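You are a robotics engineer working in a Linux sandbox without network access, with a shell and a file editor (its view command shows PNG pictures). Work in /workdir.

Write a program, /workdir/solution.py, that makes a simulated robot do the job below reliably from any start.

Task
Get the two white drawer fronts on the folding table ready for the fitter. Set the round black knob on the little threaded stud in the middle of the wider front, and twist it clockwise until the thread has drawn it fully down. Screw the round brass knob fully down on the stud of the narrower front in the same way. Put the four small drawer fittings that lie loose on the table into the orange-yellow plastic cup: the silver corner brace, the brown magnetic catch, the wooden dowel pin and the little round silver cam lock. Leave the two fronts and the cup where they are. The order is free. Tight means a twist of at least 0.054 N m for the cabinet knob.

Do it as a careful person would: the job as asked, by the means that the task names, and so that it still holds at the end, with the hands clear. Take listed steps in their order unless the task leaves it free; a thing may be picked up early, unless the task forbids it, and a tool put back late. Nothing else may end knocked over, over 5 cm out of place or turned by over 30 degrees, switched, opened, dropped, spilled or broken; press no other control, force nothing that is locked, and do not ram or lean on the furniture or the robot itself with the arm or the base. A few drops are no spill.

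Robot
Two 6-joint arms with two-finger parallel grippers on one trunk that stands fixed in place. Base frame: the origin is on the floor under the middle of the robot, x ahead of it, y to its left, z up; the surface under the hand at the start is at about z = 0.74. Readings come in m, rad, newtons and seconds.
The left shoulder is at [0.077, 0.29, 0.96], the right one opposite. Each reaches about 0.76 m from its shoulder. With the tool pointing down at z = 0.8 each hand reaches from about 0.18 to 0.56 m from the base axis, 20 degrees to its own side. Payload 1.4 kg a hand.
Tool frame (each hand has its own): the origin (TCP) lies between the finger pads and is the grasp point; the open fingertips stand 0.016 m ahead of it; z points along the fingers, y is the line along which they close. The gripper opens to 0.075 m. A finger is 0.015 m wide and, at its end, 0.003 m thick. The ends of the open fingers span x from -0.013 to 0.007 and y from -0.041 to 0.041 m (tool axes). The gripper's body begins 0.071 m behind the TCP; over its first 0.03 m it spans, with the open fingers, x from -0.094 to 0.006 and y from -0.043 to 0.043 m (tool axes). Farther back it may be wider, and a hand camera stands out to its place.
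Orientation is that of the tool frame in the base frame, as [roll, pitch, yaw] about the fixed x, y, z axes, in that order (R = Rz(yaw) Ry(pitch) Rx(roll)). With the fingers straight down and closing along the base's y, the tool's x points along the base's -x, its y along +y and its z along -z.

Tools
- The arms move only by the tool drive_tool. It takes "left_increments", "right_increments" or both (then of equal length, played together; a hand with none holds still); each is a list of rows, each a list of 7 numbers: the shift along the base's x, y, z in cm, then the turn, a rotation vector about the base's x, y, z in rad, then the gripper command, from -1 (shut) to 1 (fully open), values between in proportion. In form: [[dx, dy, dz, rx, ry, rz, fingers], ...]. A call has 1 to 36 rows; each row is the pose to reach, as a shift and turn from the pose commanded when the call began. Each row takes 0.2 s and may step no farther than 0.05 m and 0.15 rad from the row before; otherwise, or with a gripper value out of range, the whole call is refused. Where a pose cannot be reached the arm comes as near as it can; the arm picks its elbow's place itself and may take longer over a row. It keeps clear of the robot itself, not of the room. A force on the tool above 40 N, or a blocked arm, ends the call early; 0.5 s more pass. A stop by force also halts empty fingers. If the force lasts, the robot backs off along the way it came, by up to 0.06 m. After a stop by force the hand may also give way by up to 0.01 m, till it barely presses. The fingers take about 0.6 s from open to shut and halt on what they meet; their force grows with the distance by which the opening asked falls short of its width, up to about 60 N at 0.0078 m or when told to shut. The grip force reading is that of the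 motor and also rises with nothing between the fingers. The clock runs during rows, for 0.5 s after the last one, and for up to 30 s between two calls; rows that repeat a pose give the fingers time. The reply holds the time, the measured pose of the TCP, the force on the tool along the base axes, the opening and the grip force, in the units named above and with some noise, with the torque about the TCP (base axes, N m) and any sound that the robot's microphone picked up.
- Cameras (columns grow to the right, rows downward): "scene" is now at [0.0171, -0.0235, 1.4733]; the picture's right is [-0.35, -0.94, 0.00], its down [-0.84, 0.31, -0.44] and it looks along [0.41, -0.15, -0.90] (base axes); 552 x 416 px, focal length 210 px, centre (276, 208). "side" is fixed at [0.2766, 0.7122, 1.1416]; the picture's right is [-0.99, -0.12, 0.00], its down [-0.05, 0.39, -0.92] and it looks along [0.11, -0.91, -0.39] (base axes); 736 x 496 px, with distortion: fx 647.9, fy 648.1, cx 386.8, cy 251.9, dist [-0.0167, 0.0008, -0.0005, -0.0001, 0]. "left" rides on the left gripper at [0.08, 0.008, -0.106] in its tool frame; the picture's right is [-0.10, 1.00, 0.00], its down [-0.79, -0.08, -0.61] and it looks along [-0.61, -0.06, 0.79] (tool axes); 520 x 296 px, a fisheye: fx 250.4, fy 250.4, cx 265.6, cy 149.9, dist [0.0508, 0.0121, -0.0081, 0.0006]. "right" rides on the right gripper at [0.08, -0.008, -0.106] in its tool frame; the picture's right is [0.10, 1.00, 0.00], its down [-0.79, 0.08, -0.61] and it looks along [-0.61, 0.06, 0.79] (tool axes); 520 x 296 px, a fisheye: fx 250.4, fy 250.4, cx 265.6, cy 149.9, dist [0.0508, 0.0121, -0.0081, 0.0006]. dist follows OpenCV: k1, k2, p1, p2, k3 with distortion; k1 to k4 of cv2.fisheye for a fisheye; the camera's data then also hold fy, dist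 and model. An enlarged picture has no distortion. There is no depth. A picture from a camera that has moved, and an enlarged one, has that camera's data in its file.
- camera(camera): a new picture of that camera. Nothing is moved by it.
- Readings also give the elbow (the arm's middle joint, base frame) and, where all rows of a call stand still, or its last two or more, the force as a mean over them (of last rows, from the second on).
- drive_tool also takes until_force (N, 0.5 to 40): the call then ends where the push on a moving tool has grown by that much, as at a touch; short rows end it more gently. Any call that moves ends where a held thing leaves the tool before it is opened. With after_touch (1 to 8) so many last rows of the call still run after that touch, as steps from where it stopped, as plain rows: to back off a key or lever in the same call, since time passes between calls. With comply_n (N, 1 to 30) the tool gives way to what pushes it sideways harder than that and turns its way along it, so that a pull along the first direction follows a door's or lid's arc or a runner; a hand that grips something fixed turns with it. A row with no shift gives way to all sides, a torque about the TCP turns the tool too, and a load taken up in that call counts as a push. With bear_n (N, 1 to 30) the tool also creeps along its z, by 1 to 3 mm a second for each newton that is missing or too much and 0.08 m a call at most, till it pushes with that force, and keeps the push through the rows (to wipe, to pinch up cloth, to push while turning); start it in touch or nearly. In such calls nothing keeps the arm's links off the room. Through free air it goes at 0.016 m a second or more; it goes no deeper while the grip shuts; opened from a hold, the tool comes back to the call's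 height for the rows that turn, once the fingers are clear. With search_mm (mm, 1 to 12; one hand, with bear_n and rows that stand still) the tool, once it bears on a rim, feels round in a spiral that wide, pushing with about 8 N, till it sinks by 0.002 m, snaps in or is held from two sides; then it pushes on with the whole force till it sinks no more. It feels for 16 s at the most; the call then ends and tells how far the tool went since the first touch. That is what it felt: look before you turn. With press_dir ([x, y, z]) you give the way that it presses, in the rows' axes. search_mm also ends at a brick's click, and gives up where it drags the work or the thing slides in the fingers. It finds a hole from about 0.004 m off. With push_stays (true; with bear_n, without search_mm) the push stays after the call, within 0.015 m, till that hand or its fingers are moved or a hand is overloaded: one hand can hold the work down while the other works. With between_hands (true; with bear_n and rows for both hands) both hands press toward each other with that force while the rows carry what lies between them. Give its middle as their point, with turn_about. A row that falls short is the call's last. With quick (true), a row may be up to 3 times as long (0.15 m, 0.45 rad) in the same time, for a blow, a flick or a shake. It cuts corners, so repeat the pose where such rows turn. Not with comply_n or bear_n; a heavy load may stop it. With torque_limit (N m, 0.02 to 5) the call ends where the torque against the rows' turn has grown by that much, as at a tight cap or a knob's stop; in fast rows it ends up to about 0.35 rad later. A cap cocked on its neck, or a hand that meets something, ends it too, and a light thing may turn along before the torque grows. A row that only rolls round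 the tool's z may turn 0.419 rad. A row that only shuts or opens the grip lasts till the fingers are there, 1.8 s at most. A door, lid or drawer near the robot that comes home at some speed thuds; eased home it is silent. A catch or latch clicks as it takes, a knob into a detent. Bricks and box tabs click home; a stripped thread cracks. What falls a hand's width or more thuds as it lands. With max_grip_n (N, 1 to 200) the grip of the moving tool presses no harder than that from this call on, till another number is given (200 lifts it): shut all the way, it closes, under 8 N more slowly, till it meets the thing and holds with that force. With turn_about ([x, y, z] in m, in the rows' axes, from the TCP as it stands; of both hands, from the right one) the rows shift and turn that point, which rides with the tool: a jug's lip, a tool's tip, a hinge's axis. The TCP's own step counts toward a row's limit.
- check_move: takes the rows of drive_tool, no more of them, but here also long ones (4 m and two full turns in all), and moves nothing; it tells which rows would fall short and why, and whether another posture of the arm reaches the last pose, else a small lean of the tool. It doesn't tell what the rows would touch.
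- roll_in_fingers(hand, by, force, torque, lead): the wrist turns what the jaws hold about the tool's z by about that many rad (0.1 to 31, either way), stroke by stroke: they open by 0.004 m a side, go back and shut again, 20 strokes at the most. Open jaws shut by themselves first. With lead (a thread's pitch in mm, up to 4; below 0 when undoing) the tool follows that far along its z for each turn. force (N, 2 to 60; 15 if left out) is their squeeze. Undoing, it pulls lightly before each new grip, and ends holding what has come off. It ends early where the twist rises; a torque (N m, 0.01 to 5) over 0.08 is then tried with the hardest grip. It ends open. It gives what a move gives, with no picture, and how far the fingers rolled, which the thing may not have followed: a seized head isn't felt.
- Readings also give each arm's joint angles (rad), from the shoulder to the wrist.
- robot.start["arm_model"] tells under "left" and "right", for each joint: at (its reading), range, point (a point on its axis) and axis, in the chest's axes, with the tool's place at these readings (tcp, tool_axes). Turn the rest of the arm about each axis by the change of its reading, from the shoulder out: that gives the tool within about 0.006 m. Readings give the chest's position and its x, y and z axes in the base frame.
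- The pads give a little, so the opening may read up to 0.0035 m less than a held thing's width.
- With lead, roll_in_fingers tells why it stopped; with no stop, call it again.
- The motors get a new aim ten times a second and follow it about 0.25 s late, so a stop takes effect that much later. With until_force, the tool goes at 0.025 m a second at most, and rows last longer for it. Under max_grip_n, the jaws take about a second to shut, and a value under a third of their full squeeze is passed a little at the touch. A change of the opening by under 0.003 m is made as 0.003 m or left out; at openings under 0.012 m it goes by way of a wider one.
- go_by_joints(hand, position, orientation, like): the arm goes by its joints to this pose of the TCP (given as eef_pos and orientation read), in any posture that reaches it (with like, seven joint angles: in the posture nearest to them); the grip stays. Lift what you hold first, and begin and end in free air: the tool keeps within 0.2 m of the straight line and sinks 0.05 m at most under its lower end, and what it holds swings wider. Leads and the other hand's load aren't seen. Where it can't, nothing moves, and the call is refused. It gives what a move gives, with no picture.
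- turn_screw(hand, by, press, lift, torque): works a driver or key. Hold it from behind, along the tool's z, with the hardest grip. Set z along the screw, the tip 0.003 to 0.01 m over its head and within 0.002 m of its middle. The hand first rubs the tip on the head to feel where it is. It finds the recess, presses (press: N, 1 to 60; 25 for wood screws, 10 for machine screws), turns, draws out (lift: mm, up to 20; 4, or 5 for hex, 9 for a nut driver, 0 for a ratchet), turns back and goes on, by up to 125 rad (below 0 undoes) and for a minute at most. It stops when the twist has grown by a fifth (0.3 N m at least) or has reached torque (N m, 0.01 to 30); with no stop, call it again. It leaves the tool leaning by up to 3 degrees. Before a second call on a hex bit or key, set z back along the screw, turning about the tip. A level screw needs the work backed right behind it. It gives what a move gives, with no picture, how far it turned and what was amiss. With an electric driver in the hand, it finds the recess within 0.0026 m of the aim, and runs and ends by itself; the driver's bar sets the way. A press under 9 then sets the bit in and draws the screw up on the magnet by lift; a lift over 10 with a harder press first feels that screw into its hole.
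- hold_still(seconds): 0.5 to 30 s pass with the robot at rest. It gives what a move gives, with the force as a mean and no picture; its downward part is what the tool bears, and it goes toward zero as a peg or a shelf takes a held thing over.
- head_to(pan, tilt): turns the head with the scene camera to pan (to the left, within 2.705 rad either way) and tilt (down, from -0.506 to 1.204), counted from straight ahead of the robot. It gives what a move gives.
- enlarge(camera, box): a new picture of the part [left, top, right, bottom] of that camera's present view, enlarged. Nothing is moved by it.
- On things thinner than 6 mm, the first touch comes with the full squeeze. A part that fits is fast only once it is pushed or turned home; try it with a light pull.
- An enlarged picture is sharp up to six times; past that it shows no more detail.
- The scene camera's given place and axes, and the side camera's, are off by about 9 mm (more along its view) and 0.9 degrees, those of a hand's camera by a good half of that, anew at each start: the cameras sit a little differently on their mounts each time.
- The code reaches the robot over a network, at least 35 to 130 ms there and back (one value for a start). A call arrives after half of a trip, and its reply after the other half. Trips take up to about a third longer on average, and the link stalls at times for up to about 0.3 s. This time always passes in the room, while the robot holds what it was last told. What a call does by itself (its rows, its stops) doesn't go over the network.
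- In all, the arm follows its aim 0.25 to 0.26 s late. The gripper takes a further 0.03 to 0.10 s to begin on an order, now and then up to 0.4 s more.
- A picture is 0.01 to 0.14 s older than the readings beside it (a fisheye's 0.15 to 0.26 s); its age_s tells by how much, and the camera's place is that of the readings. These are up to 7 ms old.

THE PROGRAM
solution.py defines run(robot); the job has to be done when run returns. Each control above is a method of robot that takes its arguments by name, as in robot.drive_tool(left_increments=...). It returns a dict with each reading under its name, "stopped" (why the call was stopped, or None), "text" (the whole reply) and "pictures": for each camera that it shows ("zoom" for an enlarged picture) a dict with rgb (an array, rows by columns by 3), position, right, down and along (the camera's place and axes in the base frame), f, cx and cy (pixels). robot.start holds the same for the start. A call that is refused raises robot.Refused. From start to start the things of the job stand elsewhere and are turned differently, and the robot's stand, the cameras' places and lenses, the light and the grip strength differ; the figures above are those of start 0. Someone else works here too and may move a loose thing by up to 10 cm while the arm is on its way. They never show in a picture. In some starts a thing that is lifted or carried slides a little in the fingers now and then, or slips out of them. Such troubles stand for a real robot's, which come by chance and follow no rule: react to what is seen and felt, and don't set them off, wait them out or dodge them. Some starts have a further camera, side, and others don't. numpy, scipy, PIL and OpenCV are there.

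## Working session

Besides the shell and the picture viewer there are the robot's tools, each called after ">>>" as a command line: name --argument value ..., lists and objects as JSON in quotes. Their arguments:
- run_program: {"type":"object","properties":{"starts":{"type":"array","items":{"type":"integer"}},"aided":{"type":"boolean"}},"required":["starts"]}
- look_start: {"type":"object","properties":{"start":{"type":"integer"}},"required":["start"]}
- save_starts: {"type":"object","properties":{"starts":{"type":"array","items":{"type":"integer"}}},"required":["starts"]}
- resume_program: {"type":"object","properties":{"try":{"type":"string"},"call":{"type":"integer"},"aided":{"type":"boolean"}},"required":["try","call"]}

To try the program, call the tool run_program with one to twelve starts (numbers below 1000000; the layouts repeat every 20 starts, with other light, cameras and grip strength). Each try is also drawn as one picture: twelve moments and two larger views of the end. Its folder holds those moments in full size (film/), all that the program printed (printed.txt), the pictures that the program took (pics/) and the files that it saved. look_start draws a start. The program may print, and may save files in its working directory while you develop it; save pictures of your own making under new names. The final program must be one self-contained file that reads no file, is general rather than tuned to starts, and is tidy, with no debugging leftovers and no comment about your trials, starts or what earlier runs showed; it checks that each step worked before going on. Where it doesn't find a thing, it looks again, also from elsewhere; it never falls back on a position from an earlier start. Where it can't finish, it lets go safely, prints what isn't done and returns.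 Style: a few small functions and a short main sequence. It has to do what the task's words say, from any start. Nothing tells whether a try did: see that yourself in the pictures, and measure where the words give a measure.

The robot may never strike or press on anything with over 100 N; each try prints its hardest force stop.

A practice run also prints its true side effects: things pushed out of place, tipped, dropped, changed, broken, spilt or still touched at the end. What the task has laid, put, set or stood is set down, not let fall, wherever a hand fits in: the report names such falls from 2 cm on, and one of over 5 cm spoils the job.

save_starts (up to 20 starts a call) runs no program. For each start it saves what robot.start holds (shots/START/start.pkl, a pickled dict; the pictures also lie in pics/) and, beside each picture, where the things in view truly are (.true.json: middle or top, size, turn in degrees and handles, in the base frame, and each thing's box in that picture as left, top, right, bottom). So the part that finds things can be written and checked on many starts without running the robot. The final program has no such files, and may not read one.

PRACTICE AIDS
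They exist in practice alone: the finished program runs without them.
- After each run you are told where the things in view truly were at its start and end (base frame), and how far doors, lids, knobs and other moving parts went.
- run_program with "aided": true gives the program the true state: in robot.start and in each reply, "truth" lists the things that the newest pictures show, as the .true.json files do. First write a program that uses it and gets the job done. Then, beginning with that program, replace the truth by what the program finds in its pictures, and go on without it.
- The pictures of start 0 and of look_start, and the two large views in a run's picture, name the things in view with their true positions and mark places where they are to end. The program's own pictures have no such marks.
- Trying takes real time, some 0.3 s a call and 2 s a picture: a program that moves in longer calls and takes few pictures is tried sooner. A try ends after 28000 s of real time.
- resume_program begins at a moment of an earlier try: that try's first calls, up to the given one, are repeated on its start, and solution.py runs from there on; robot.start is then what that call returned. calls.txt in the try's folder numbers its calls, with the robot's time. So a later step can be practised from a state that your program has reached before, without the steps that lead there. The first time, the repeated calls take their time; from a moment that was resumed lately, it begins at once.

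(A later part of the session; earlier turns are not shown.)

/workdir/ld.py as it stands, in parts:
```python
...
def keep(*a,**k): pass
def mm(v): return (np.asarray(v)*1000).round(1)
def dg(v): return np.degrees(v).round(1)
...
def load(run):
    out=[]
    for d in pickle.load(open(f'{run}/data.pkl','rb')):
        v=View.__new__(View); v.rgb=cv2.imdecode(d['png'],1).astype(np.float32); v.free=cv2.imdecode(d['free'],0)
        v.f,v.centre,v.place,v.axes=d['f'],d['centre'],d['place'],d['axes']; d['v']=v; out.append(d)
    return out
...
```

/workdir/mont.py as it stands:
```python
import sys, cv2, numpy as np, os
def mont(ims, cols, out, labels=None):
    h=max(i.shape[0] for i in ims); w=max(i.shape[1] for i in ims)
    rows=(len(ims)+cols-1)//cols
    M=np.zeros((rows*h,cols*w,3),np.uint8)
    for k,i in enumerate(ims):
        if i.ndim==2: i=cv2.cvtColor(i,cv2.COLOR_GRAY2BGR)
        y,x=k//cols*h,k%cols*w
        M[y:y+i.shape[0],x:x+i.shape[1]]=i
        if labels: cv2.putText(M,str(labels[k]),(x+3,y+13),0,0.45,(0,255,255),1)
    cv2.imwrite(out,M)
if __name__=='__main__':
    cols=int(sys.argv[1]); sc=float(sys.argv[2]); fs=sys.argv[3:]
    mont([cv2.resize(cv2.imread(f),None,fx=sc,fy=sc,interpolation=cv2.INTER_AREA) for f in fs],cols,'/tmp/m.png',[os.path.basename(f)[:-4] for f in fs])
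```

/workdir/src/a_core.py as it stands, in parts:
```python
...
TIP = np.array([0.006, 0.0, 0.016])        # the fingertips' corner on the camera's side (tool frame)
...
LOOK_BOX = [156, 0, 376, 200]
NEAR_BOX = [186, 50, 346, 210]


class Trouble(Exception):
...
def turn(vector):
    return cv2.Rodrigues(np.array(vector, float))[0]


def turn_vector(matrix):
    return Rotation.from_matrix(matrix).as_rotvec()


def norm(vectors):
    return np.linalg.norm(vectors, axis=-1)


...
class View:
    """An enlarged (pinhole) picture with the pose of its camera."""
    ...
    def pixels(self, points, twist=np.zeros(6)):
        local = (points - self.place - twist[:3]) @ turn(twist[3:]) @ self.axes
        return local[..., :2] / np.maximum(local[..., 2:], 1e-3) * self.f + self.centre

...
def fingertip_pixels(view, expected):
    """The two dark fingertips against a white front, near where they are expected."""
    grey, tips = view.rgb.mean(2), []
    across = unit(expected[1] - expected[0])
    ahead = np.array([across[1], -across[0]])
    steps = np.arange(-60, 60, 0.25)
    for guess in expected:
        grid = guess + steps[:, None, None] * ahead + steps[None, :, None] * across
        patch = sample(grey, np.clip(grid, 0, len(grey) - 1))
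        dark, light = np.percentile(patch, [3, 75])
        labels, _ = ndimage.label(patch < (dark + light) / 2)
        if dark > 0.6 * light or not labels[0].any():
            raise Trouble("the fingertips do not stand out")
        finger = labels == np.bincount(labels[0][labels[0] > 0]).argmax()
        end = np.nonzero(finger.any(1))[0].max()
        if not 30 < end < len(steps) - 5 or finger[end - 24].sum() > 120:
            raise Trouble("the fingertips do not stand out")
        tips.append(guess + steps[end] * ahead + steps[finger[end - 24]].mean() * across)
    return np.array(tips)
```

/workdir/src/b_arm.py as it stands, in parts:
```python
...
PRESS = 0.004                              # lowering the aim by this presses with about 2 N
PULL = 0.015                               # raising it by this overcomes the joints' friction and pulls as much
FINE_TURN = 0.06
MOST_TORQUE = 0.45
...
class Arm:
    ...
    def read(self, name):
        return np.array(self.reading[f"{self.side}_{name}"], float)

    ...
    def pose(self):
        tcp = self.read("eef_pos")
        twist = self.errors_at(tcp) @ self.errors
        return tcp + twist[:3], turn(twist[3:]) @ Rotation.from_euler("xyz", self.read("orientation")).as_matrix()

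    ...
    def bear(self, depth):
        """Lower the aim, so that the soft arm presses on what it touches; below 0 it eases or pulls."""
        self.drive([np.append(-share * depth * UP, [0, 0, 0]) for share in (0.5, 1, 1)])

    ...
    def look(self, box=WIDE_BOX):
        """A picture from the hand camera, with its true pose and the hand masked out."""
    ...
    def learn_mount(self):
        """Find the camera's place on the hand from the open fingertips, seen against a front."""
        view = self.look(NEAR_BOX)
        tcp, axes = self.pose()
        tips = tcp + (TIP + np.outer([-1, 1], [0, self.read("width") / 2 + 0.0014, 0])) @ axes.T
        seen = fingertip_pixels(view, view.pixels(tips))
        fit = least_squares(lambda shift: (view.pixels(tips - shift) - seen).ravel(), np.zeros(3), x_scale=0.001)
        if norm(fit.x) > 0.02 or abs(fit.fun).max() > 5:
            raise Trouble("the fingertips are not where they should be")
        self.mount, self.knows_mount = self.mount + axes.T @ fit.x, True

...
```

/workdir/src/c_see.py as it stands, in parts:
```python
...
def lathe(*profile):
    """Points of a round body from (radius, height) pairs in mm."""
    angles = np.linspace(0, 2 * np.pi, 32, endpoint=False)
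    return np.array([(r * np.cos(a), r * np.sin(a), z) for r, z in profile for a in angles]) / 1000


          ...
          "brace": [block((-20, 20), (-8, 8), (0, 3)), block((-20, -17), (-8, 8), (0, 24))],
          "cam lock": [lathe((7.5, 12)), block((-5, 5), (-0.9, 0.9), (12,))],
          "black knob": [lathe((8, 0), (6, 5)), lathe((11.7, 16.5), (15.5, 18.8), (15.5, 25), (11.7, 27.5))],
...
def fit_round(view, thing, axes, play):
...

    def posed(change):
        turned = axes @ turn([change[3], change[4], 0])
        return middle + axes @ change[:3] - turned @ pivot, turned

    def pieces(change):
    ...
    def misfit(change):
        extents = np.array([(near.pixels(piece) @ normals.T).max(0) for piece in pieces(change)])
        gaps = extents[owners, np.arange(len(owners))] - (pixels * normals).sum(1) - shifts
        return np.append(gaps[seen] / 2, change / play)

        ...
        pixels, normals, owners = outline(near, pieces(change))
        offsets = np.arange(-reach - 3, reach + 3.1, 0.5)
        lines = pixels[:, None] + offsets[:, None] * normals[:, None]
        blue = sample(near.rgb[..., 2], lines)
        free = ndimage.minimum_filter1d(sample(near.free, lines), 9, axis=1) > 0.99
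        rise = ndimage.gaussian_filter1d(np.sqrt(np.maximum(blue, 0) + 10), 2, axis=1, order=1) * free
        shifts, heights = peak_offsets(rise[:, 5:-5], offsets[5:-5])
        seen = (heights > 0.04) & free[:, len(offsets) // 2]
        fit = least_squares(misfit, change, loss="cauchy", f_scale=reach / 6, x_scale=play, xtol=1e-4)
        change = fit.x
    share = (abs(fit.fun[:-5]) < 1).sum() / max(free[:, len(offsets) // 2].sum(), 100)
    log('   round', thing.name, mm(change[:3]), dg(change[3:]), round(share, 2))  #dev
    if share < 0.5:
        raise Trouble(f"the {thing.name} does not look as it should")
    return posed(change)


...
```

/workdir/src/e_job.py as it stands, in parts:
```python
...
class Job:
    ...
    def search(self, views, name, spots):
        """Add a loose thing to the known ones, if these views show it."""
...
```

```bash
cd /workdir && ls runs | tail -30 && cat ld.py && for d in runs/010_*; do echo "== $d"; grep -h -E "TROUBLE|^mount|END" $d/dev.txt 2>/dev/null | cut -c1-150; done; nproc
```

```text
006_start1
006_start11
006_start16
006_start3
006_start4
006_start9
007_start0
007_start11
007_start16
007_start4
008_start0
008_start11
008_start16
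008_start4
009_start0
009_start11
009_start16
009_start4
010_start21
010_start22
010_start23
010_start25
010_start26
010_start27
010_start28
010_start32
010_start33
010_start34
010_start36
010_start39
import pickle,glob,os
from mont import mont
for f in ('a_core','b_arm','c_see','d_plan'):
    if os.path.exists(f'/workdir/src/{f}.py'): exec(compile(open(f'/workdir/src/{f}.py').read(),f,'exec'))
def log(*a): pass
def keep(*a,**k): pass
def mm(v): return (np.asarray(v)*1000).round(1)
def dg(v): return np.degrees(v).round(1)
np.set_printoptions(suppress=True,precision=3,linewidth=200)
def load(run):
    out=[]
    for d in pickle.load(open(f'{run}/data.pkl','rb')):
        v=View.__new__(View); v.rgb=cv2.imdecode(d['png'],1).astype(np.float32); v.free=cv2.imdecode(d['free'],0)
        v.f,v.centre,v.place,v.axes=d['f'],d['centre'],d['place'],d['axes']; d['v']=v; out.append(d)
    return out
def bgr(v): return np.ascontiguousarray(np.clip(v.rgb if hasattr(v,'rgb') else v,0,255)[...,::-1].astype(np.uint8))
def crop(v,P,r,size=130):
    u=v.pixels(P); k=r*v.f/norm(P-v.place); return cv2.resize(cv2.getRectSubPix(bgr(v),(int(2*k),int(2*k)),tuple(map(float,u))),(size,size),interpolation=cv2.INTER_CUBIC)
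NOM={'wide front':(.41,-.16),'narrow front':(.4,.14),'cup':(.56,-.01),'catch':(.54,-.13),'brace':(.54,-.2),'dowel':(.53,.11),'cam lock':(.53,.18),'black knob':(.27,-.1),'brass knob':(.27,.08)}
OFF={11:(.1,.05),12:(.1,.05),4:(.05,-.1),14:(.05,-.1),16:(-.05,-.1),19:(-.05,-.1),1:(.05,.05),7:(0,-.1),10:(0,-.05),13:(.05,-.05),17:(.05,-.05),15:(.05,0)}
def world(run):
    o=OFF.get(int(run.split('start')[1])%20,(0,0))
    return {n:Thing(n,at_height(np.add(p,o),TABLE),np.pi/2*('front' in n)) for n,p in NOM.items()}
def tiles_of(run,D):
    if '/006_' in run:
        W=world(run); tw,_,_=fit_fronts(D[0]['v'],[W['wide front'],W['narrow front']],(0.02,0.03),(1e-4,1e-4),24)
        vs=[d['v'] for d in D[1:5]]
        for v in vs: v.nudge(tw)
        return vs
    return [d['v'] for d in D if d['tag']=='tile'][:4]
def tint_at(v,P,r=2):
    usual = np.median(tints(np.log(v.rgb[::8, ::8] + 10))[v.free[::8, ::8] > 0], 0)
    u=v.pixels(P).round().astype(int)
    return np.median(tints(np.log(v.rgb[u[1]-r:u[1]+r+1,u[0]-r:u[0]+r+1]+10)).reshape(-1,3),0)-usual
== runs/010_start21
TROUBLE dowel the fingertips do not stand out 15
TROUBLE cam lock the fingertips do not stand out 32
mount right [-0.7  3.6 -3.5]
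TROUBLE brass knob the fingertips do not stand out 247
TROUBLE dowel the fingertips do not stand out 264
TROUBLE cam lock the fingertips do not stand out 281
END ['brass knob', 'dowel', 'cam lock'] 1732
== runs/010_start22
mount left [-0.6  2.3  4.9]
mount right [-4.4 -6.4  0.6]
TROUBLE brass knob the knob is not on its stud 381
END [] 2526
== runs/010_start23
mount left [ 1.7 -1.1  0.4]
TROUBLE catch the fingertips do not stand out 88
TROUBLE brace the fingertips do not stand out 105
TROUBLE black knob the fingertips do not stand out 122
TROUBLE catch the fingertips do not stand out 275
TROUBLE brace the fingertips do not stand out 292
END ['black knob', 'catch', 'brace'] 1757
== runs/010_start25
mount left [ 6.1  0.9 -9.3]
mount right [-3.  -1.9  4.9]
TROUBLE brass knob the knob is not on its stud 304
END [] 2436
== runs/010_start26
mount left [ 1.4 -3.1  9.1]
mount right [-1.8 -0.3  0.2]
TROUBLE cam lock the cam lock is not where it was 382
TROUBLE cam lock out of reach 411
TROUBLE cam lock out of reach 439
TROUBLE cam lock out of reach 467
END ['cam lock'] 2712
== runs/010_start27
TROUBLE dowel the fingertips do not stand out 15
mount left [-3.4 -3.4 -1.5]
mount right [-1.  -3.1  3.3]
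TROUBLE dowel the hand does not get into the cup 407
TROUBLE dowel the hand does not get into the cup 465
TROUBLE dowel the hand does not get into the cup 523
TROUBLE dowel the hand does not get into the cup 581
END ['dowel'] 3494
== runs/010_start28
mount left [ 2.6  1.8 -1.9]
mount right [ 5.2 -1.2 -8.5]
TROUBLE cam lock out of reach 372
END [] 2608
== runs/010_start32
mount left [1.8 3.9 0.3]
TROUBLE catch the fingertips are not where they should be 93
TROUBLE brace the fingertips are not where they should be 110
TROUBLE black knob the fingertips are not where they should be 127
TROUBLE catch the fingertips are not where they should be 274
TROUBLE brace the fingertips are not where they should be 291
END ['black knob', 'catch', 'brace'] 1722
== runs/010_start33
mount left [-6.4 -2.5  3.6]
TROUBLE cam lock the cup is not where it was 70
mount right [-2.   2.1  8.6]
END [] 2548
== runs/010_start34
mount right [ 7.5  2.4 -6. ]
mount left [ 1.1 -4.1  0.2]
TROUBLE cam lock the front's edges are not where they were 69
END [] 2540
== runs/010_start36
mount right [ 2.7  1.9 -7.8]
mount left [-7.2 -2.1 10.2]
TROUBLE dowel the fingertips do not get down beside it 60
TROUBLE dowel the hand does not get into the cup 489
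TROUBLE dowel the fingertips do not get down beside it 532
TROUBLE dowel the fingertips do not get down beside it 587
TROUBLE dowel the fingertips do not get down beside it 626
END ['dowel'] 3264
== runs/010_start39
mount left [ 2.3 -0.7  3.4]
mount right [-2.7  2.  -0.9]
TROUBLE black knob the front's edges are not where they were 201
TROUBLE survey the cup is not in sight 214
TROUBLE survey the cup is not in sight 222
TROUBLE survey the cup is not in sight 230
TROUBLE survey the cup is not in sight 238
END ['brass knob', 'black knob'] 1581
2
```

```bash
cd /workdir && ls runs/010_start21/pics | head -20; sed -n 1,20p runs/010_start21/calls.txt | cut -c1-200; cat mont.py
```

```text
000_left.json
000_left.png
000_right.json
000_right.png
000_scene.json
000_scene.png
000_side.json
000_side.png
005_zoom.json
005_zoom.png
006_zoom.json
006_zoom.png
008_zoom.json
008_zoom.png
009_zoom.json
009_zoom.png
010_zoom.json
010_zoom.png
015_zoom.json
015_zoom.png
1 3.6 s drive_tool
2 5.2 s drive_tool
3 6.2 s head_to
4 6.3 s enlarge
5 10.6 s enlarge
6 10.6 s enlarge
7 10.7 s enlarge
8 10.7 s enlarge
9 34.6 s drive_tool
10 38.5 s drive_tool
11 39.6 s hold_still
12 39.6 s enlarge
13 42.0 s drive_tool
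14 43.0 s hold_still
15 43.0 s enlarge
16 44.3 s drive_tool
17 45.9 s drive_tool
18 50.0 s drive_tool
19 51.2 s drive_tool
20 52.2 s head_to
import sys, cv2, numpy as np, os
def mont(ims, cols, out, labels=None):
    h=max(i.shape[0] for i in ims); w=max(i.shape[1] for i in ims)
    rows=(len(ims)+cols-1)//cols
    M=np.zeros((rows*h,cols*w,3),np.uint8)
    for k,i in enumerate(ims):
        if i.ndim==2: i=cv2.cvtColor(i,cv2.COLOR_GRAY2BGR)
        y,x=k//cols*h,k%cols*w
        M[y:y+i.shape[0],x:x+i.shape[1]]=i
        if labels: cv2.putText(M,str(labels[k]),(x+3,y+13),0,0.45,(0,255,255),1)
    cv2.imwrite(out,M)
if __name__=='__main__':
    cols=int(sys.argv[1]); sc=float(sys.argv[2]); fs=sys.argv[3:]
    mont([cv2.resize(cv2.imread(f),None,fx=sc,fy=sc,interpolation=cv2.INTER_AREA) for f in fs],cols,'/tmp/m.png',[os.path.basename(f)[:-4] for f in fs])
```

```bash
cd /workdir && for d in runs/010_*; do n=$(grep -E "TROUBLE.*fingertips (do not stand|are not)" $d/dev.txt | awk '{print $NF}' | head -2 | tr '\n' ' '); echo $d $n; done; python3 mont.py 3 0.7 runs/010_start21/pics/015_zoom.png runs/010_start23/pics/088_zoom.png runs/010_start27/pics/015_zoom.png runs/010_start32/pics/093_zoom.png runs/010_start22/pics/015_zoom.png runs/010_start36/pics/015_zoom.png && echo ok
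```

```text
runs/010_start21 15 32
runs/010_start22
runs/010_start23 88 105
runs/010_start25
runs/010_start26
runs/010_start27 15
runs/010_start28
runs/010_start32 93 110
runs/010_start33
runs/010_start34
runs/010_start36
runs/010_start39[ WARN:0@0.050] global loadsave.cpp:275 findDecoder imread_('runs/010_start32/pics/093_zoom.png'): can't open/read file: check file path/integrity
Traceback (most recent call last):
  File "/workdir/mont.py", line 14, in <module>
    mont([cv2.resize(cv2.imread(f),None,fx=sc,fy=sc,interpolation=cv2.INTER_AREA) for f in fs],cols,'/tmp/m.png',[os.path.basename(f)[:-4] for f in fs])
          ~~~~~~~~~~^^^^^^^^^^^^^^^^^^^^^^^^^^^^^^^^^^^^^^^^^^^^^^^^^^^^^^^^^^^^^
cv2.error: OpenCV(4.12.0) /io/opencv/modules/imgproc/src/resize.cpp:4208: error: (-215:Assertion failed) !ssize.empty() in function 'resize'
```

View /tmp/m.png

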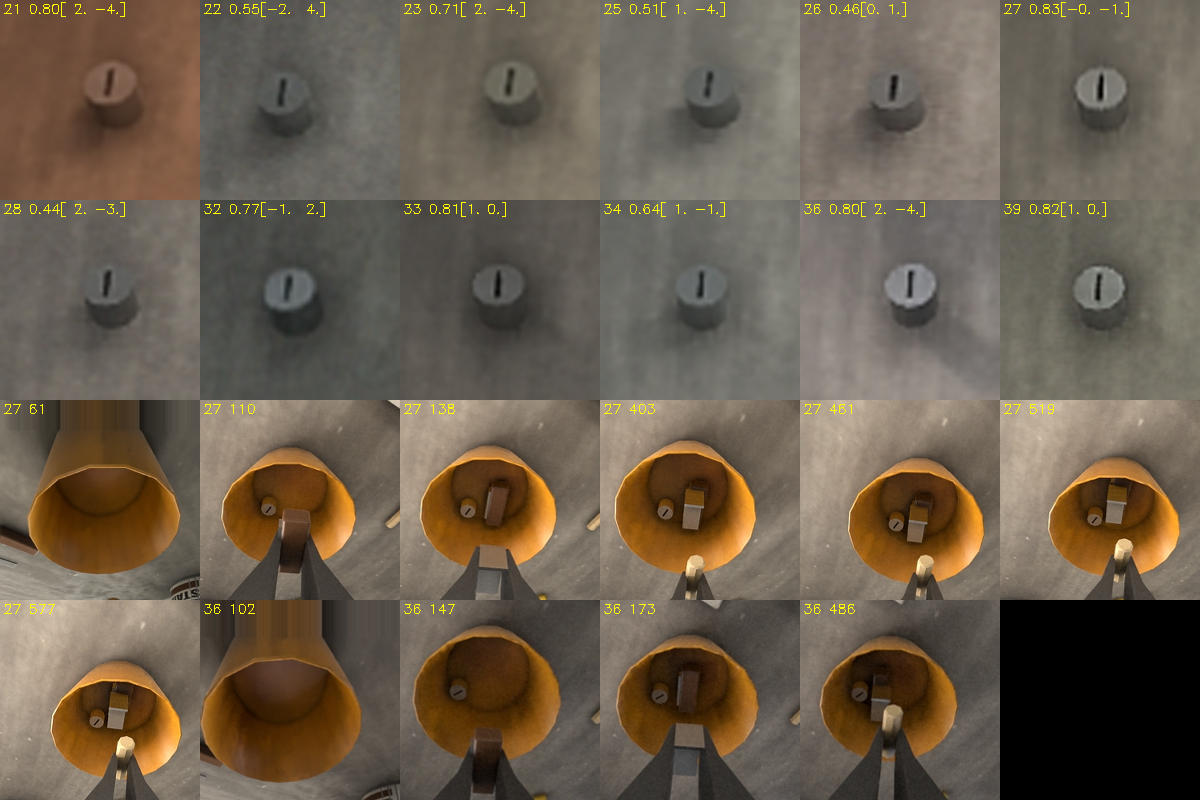

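```bash
cd /workdir && ls runs/010_start32/pics | sed -n 20,45p | tr '\n' ' '; echo; ls runs/010_start23/pics | sed -n 20,60p | grep png| tr '\n' ' '; sed -n 85,95p runs/010_start32/calls.txt; cat runs/010_start32/pics/015_zoom.json
```

```text
016_zoom.png 019_zoom.json 019_zoom.png 023_zoom.json 023_zoom.png 027_zoom.json 027_zoom.png 031_zoom.json 031_zoom.png 034_zoom.json 034_zoom.png 039_zoom.json 039_zoom.png 043_zoom.json 043_zoom.png 059_zoom.json 059_zoom.png 067_zoom.json 067_zoom.png 075_zoom.json 075_zoom.png 079_zoom.json 079_zoom.png 095_zoom.json 095_zoom.png 102_zoom.json 
016_zoom.png 019_zoom.png 023_zoom.png 027_zoom.png 031_zoom.png 034_zoom.png 039_zoom.png 043_zoom.png 057_zoom.png 065_zoom.png 073_zoom.png 077_zoom.png 088_zoom.png 097_zoom.png 106_zoom.png 110_zoom.png 117_zoom.png 118_zoom.png 119_zoom.png 120_zoom.png 121_zoom.png 85 151.5 s drive_tool
86 158.8 s drive_tool
87 160.0 s drive_tool
88 165.1 s drive_tool
89 166.2 s hold_still
90 166.2 s enlarge
91 168.7 s drive_tool
92 169.8 s hold_still
93 169.8 s enlarge
94 171.3 s drive_tool
95 172.6 s drive_toolcat: runs/010_start32/pics/015_zoom.json: No such file or directory
```

```bash
cd /workdir && cat runs/010_start32/pics/016_zoom.json; cat > t_a.py <<'E'
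import json,glob,cv2,numpy as np
from mont import mont
ims=[];L=[]
for run in sorted(glob.glob('runs/010_*')):
    got=set()
    for f in sorted(glob.glob(run+'/pics/*_zoom.json')):
        j=json.load(open(f))
        if 700<j['f']<900 and j['position'][2]<0.95:
            side=j['position'][1]>0
            if side in got: continue
            got.add(side)
            ims.append(cv2.resize(cv2.imread(f[:-4]+'png'),(200,200),interpolation=cv2.INTER_AREA)); L.append(run[-2:]+' '+f.split('/')[-1][:3]+(' L' if side else ' R'))
mont(ims,6,'/tmp/m.png',L); print(len(ims))
E
python3 t_a.py
```

```text
{"position": [0.3443, 0.2392, 1.0028], "right": [0.327, 0.9449, 0.0135], "down": [0.5842, -0.2133, 0.7831], "along": [0.7429, -0.2482, -0.6217], "f": 270.7, "cx": 271.2, "cy": 316.3, "age_s": 0.18}24
```

View /tmp/m.png

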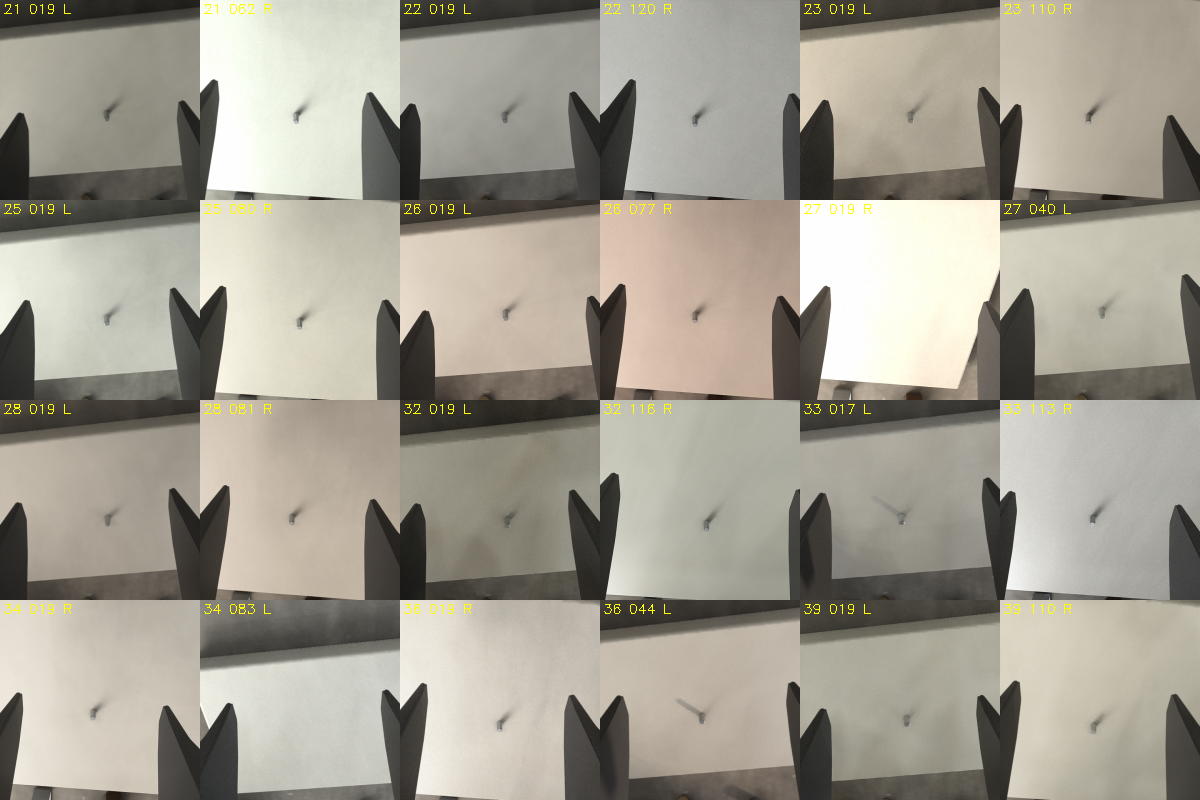

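```bash
cd /workdir && cat > t_a.py <<'E'
import glob,re
import numpy as np
for run in sorted(glob.glob('runs/010_*'))[:12]:
    rows=[];name=''
    for l in open(run+'/dev.txt'):
        if l.startswith('=='): name=l.split()[1]
        if 'release lean' in l: rows.append([f"{run[-2:]} {name:6s} lean {l.split()[2]:5s} low {l.split()[4]:5s}"])
        if 'in cup' in l:
            v=[float(x) for x in re.search(r'in cup \[([^\]]*)\]',l).group(1).split()]
            F=[float(x) for x in re.search(r' F \[([^\]]*)\]',l).group(1).split()]
            rows[-1].append(f"{np.hypot(v[0],v[1]):3.0f},{v[2]:3.0f}({F[2]:3.0f})")
    for r in rows: print(' | '.join(r))
E
python3 t_a.py
```

```text
21 catch  lean 44.0  low 19.0  |   1, 71(  0) |   1, 36(  2) |   1, 13(  2) |   1, -2(  2) |   1, -2(  2)
21 brace  lean 48.0  low 30.0  |   1, 66( -1) |   2, 43(  1) |   1, 15( -0) |   1, -1(  1) |   1, -1(  1)
22 dowel  lean 24.0  low 8.0   |   1, 68( -0) |   6, 19( -1) |   1, 18( -1) |   2,  3(  2) |   5,  7(  2)
22 cam    lean 24.0  low 8.0   |   1, 69(  1) |   3, 27(  1) |   4,  9( -2) |   6, 11(  2) |   1,  5(  2)
22 catch  lean 24.0  low 8.0   |   1, 68( -2) |   1, 35(  0) |   1, 13(  1) |   7, 12(  4) |   7, 12(  6)
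22 brace  lean 24.0  low 13.0  |   2, 73( -0) |   1, 33(  1) |   2, 15(  1) |   4,  9(  4) |   4,  8(  5)
23 dowel  lean 28.0  low 8.0   |   0, 69( -0) |   2, 33( -0) |   1, 15(  1) |   2, -2(  0) |   2, -2(  0)
23 cam    lean 32.0  low 8.0   |   0, 72(  1) |   1, 34(  1) |   2,  8(  1) |   3,  7(  4) |   9,  7(  5)
25 dowel  lean 28.0  low 8.0   |   1, 71( -1) |   1, 36(  1) |   1, 14(  3) |   1, -1(  2) |   1, -1(  2)
25 catch  lean 28.0  low 8.0   |   0, 69(  1) |   0, 38(  2) |   1,  9(  2) |   1,  4(  2) |   2,  3(  4)
25 brace  lean 24.0  low 13.0  |   2, 73( -0) |   1, 33(  1) |   0, 14(  2) |   3,  9(  4) |   7,  8(  5)
25 cam    lean 36.0  low 8.0   |   1, 71(  1) |   1, 37(  2) |   2, 15(  2) |   3,  8(  4) |   6,  8(  6)
26 dowel  lean 28.0  low 8.0   |   3, 66( -0) |   4, 27(  0) |   2, 24(  1) |   3,  1(  1) |   3,  1(  1)
26 catch  lean 24.0  low 8.0   |   2, 66( -1) |   1, 35(  0) |   1, 18(  1) |   1,  0(  2) |   1,  0(  2)
26 brace  lean 24.0  low 13.0  |   1, 75( -0) |   2, 35(  1) |   1, 15(  1) |   2,  5(  2) |   2, -2(  1)
27 cam    lean 48.0  low 19.0  |   3, 69( -1) |   1, 36(  1) |   2, 18(  2) |   1, -3(  2) |   1, -3(  2)
27 catch  lean 16.0  low 8.0   |   2, 78( -1) |   6, 22( -0) |   4, 21(  0) |   0,  0( -0) |   0,  0( -0)
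27 brace  lean 12.0  low 8.0   |   1, 71( -1) |   5, 22( -0) |   3, 17(  0) |   4, 10(  3) |   4, 10(  4)
27 dowel  lean 16.0  low 8.0   |   1, 64(  2) |   1, 34(  1) |   3, 27(  7) |   6, 25( 12)
27 dowel  lean 20.0  low 8.0   |   1, 67( -0) |   1, 36(  1) |   7, 32(  7) |  15, 23( 11)
27 dowel  lean 16.0  low 8.0   |   2, 74( -0) |   2, 31(  2) |   0, 24(  7) |   5, 23( 10)
27 dowel  lean 16.0  low 8.0   |   3, 74( -1) |   2, 28(  1) |   2, 27(  4) |   6, 23( 11)
28 dowel  lean 28.0  low 8.0   |   1, 76(  0) |   2, 35(  1) |   3,  6(  0) |   3,  4(  2) |   1, -1(  1)
28 catch  lean 28.0  low 8.0   |   0, 74(  1) |   1, 36(  2) |   1, 12(  1) |   3,  5(  4) |   4,  5(  4)
28 brace  lean 28.0  low 19.0  |   2, 72(  0) |   0, 35(  2) |   1, 12(  2) |   2,  5(  1) |   5,  4(  3)
28 cam    lean 32.0  low 8.0   |   1, 73(  2) |   2, 36(  2) |   1, 13(  2) |   7, 12(  4) |   9, 12(  6)
32 dowel  lean 48.0  low 19.0  |   1, 67(  0) |   1, 36(  1) |   2,  9(  3) |   3,  3(  2) |   3,  3(  2)
32 cam    lean 52.0  low 19.0  |   1, 67( -1) |   1, 40(  1) |   1, 11(  2) |   1,  3(  1) |   1,  3(  1)
33 dowel  lean 52.0  low 19.0  |   1, 74(  0) |   2, 37(  2) |   1, 10(  2) |   2, -1(  0) |   2, -1(  0)
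33 catch  lean 32.0  low 13.0  |   1, 72(  1) |   1, 36(  1) |   1, 11(  2) |   1,  3(  0) |   1,  3(  0)
33 brace  lean 28.0  low 19.0  |   3, 67(  0) |   4, 31( -2) |   3, 23(  2) |   7,  8(  2) |   7,  6(  3)
33 cam    lean 52.0  low 19.0  |   1, 73(  2) |   2, 35(  1) |   1,  9(  0) |   1,  3(  2) |   1,  3(  2)
34 dowel  lean 28.0  low 8.0   |   1, 74(  1) |   1, 38(  2) |   1, 11(  2) |   2,  0(  1) |   2,  0(  1)
34 catch  lean 28.0  low 8.0   |   1, 69( -0) |   1, 37(  1) |   1, 12(  1) |   3,  6(  3) |   6,  6(  3)
34 brace  lean 28.0  low 19.0  |   1, 72(  0) |   1, 36(  1) |   1, 10(  1) |   3,  6(  2) |   5,  6(  5)
34 cam    lean 52.0  low 19.0  |   3, 63( -1) |   1, 39(  2) |   1, 16(  1) |   5, 10(  4) |   6,  9(  4)
36 cam    lean 44.0  low 13.0  |   4, 71( -1) |   4, 40(  2) |   1, 10(  0) |   1,  0(  1) |   1,  0(  1)
36 catch  lean 12.0  low 8.0   |   1, 73(  2) |   2, 35(  2) |   2, 10(  0) |   0,  1(  2) |   0,  1(  2)
36 brace  lean 12.0  low 8.0   |   2, 76( -0) |   1, 33(  2) |   1, 13(  4) |   1, 12(  7) |   1, 12( 10)
36 dowel  lean 16.0  low 8.0   |   1, 70(  2) |   2, 42(  2) |   3, 37( 10)
39 dowel  lean 36.0  low 8.0   |   6, 77(  2) |   3, 34(  1) |   3, 11(  2) |   3,  4(  2) |   1, -3( -0)
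39 cam    lean 36.0  low 8.0   |   2, 77(  1) |   1, 37(  2) |   2, 12(  2) |   2,  5(  3) |   4,  5(  3)
39 catch  lean 8.0   low 8.0   |   1, 70(  1) |   1, 37(  1) |   1, 13(  1) |   1,  4(  4) |   1,  4(  3)
39 brace  lean 8.0   low 8.0   |   2, 70(  3) |   1, 36(  3) |   0, 20(  5) |   1, 19( 12) |   3, 18( 17)
```

```bash
cd /workdir && cp -r src src_old2 && python3 - <<'E'
import re
def sub(f,a,b,n=1):
    s=open(f).read(); assert s.count(a)>=1,(f,a); assert n==0 or s.count(a)==n,(f,a,s.count(a)); open(f,'w').write(s.replace(a,b))
A,B,C,D,J=['src/%s.py'%n for n in ('a_core','b_arm','c_see','d_plan','e_job')]
# mount
sub(A,'NEAR_BOX = [186, 50, 346, 210]\n','NEAR_BOX = [186, 50, 346, 210]\nTIPS_BOX = [166, 30, 366, 230]\n')
sub(A,'steps = np.arange(-60, 60, 0.25)','steps = np.arange(-80, 80, 0.25)')
sub(A,'np.percentile(patch, [3, 75])','np.percentile(patch, [1, 75])')
sub(A,'finger[end - 24].sum() > 120','finger[end - 20].sum() > 100')
sub(A,'steps[finger[end - 24]]','steps[finger[end - 20]]')
sub(B,'view = self.look(NEAR_BOX)\n        tcp, axes = self.pose()\n        tips','view = self.look(TIPS_BOX)\n        keep("mount", view, self.robot)  #dev\n        tcp, axes = self.pose()\n        tips')
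sub(B,'norm(fit.x) > 0.02 or','norm(fit.x) > 0.028 or')
sub(B,"PULL = 0.015                               # raising it by this overcomes the joints' friction and pulls as much\n",'')
sub(B,'below 0 it eases or pulls.','below 0 it eases off.')
# cam lock
sub(C,'"cam lock": [lathe((7.5, 12)), block','"cam lock": [lathe((7.5, 0), (7.5, 12)), lathe((7.5, 12)), block')
# fit_round: play 0 = fixed
sub(C,'''    def posed(change):
        turned = axes @ turn([change[3], change[4], 0])
        return middle + axes @ change[:3] - turned @ pivot, turned
''','''    def posed(change):
        turned = axes @ turn([*(change * play)[3:], 0])
        return middle + axes @ (change * play)[:3] - turned @ pivot, turned
''')
sub(C,'np.append(gaps[seen] / 2, change / play)','np.append(gaps[seen] / 2, change)')
sub(C,'f_scale=reach / 6, x_scale=play, xtol=1e-4)','f_scale=reach / 6, xtol=1e-4)')
sub(C,"mm(change[:3]), dg(change[3:]), round","mm((change * play)[:3]), dg((change * play)[3:]), round")
E
cat > t_a.py <<'E'
from ld import *
import json
# fingertip finder on the old pictures, rescaled to the new box
for run in sorted(glob.glob('runs/010_*')):
    got=set()
    for f in sorted(glob.glob(run+'/pics/*_zoom.json')):
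        j=json.load(open(f))
        if 700<j['f']<900 and j['position'][2]<0.95:
            side=j['position'][1]>0
            if side in got: continue
            got.add(side)
            im=cv2.imread(f[:-4]+'png')[...,::-1]
            im=cv2.copyMakeBorder(cv2.resize(im,(416,416),interpolation=cv2.INTER_AREA),52,52,52,52,cv2.BORDER_REPLICATE)
            j.update(rgb=im,f=j['f']*.8,cx=j['cx']*.8+52,cy=j['cy']*.8+52); v=View(j)
            res=[]
            for s in (1,-1):
                cam=np.array([[-.1*s,1,0],[-.79,-.08*s,-.61],[-.61,-.06*s,.79]]).T; cam=turn(turn_vector(cam))
                axes=v.axes@cam.T
                res.append((-axes[2,2],s,axes))
            _,s,axes=max(res,key=lambda r:r[0]) if 0 else res[0 if side else 1]
            tcp=v.place-axes@[.08,.008*s,-.106]
            tips = tcp + (TIP + np.outer([-1, 1], [0, 0.075 / 2 + 0.0014, 0])) @ axes.T
            try:
                seen=fingertip_pixels(v,v.pixels(tips))
                fit = least_squares(lambda shift: (v.pixels(tips - shift) - seen).ravel(), np.zeros(3), x_scale=0.001)
                print(run[-2:],'L' if side else 'R',(seen-v.pixels(tips)).round().ravel(),mm(axes.T@fit.x),abs(fit.fun).max().round(1))
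            except Trouble as t: print(run[-2:],side,t)
E
python3 t_a.py
```

```text
21 L [-1. 25.  8. 28.] [ 3.1 -0.5  6.7] 1.4
21 R [-13. -16. -16. -18.] [-1.8  3.7 -4. ] 1.1
22 L [-19.   6. -11.  10.] [-0.7  3.4  3.9] 2.0
22 R [ 24. -16.  30. -15.] [-4.9 -5.8  0.2] 0.2
23 L [ 9. -2.  9. -0.] [ 0.2 -2.1 -0.4] 0.8
23 R [ -6.  35. -15.  30.] [8.8 1.7 1. ] 1.9
25 L [ 12.  -1. -10.   1.] [ 5.4  0.3 -8.9] 0.4
25 R [ 4. -2. 16. -2.] [-3.3 -2.   4. ] 0.6
26 L [10. 20. 26. 18.] [ 0.3 -4.   8.4] 0.6
26 R [  3.  -7.   6. -10.] [-2.3 -0.7 -0.2] 2.0
27 False the fingertips do not stand out
27 L [ 10. -26.  15. -27.] [-5.6 -3.5 -2. ] 0.0
28 L [ -5.   3. -12.   2.] [ 1.8  2.2 -2. ] 0.9
28 R [ 11.  -4. -10.  -3.] [ 4.4 -0.6 -9. ] 1.1
32 L [ -8.   6. -12.   6.] [ 1.7  2.6 -0.6] 0.3
32 False the fingertips do not stand out
33 L [  3. -17.  18. -20.] [-6.2 -3.   2.9] 0.6
33 R [-19.   8.   1.   8.] [-2.4  2.2  7.9] 0.9
34 R [ -3.  11. -24.  10.] [ 7.6  2.8 -6.8] 0.4
34 True the fingertips do not stand out
36 R [  6.  -8. -12. -12.] [ 2.6  0.5 -9. ] 1.5
36 L [ -3. -11.  29. -11.] [-7.9 -3.5  8.9] 1.4
39 L [ 4. 16.  6. 17.] [ 2.9 -0.9  2.8] 0.2
39 R [ -9. -13.  -7. -14.] [-2.7  2.2 -1.3] 0.7
```

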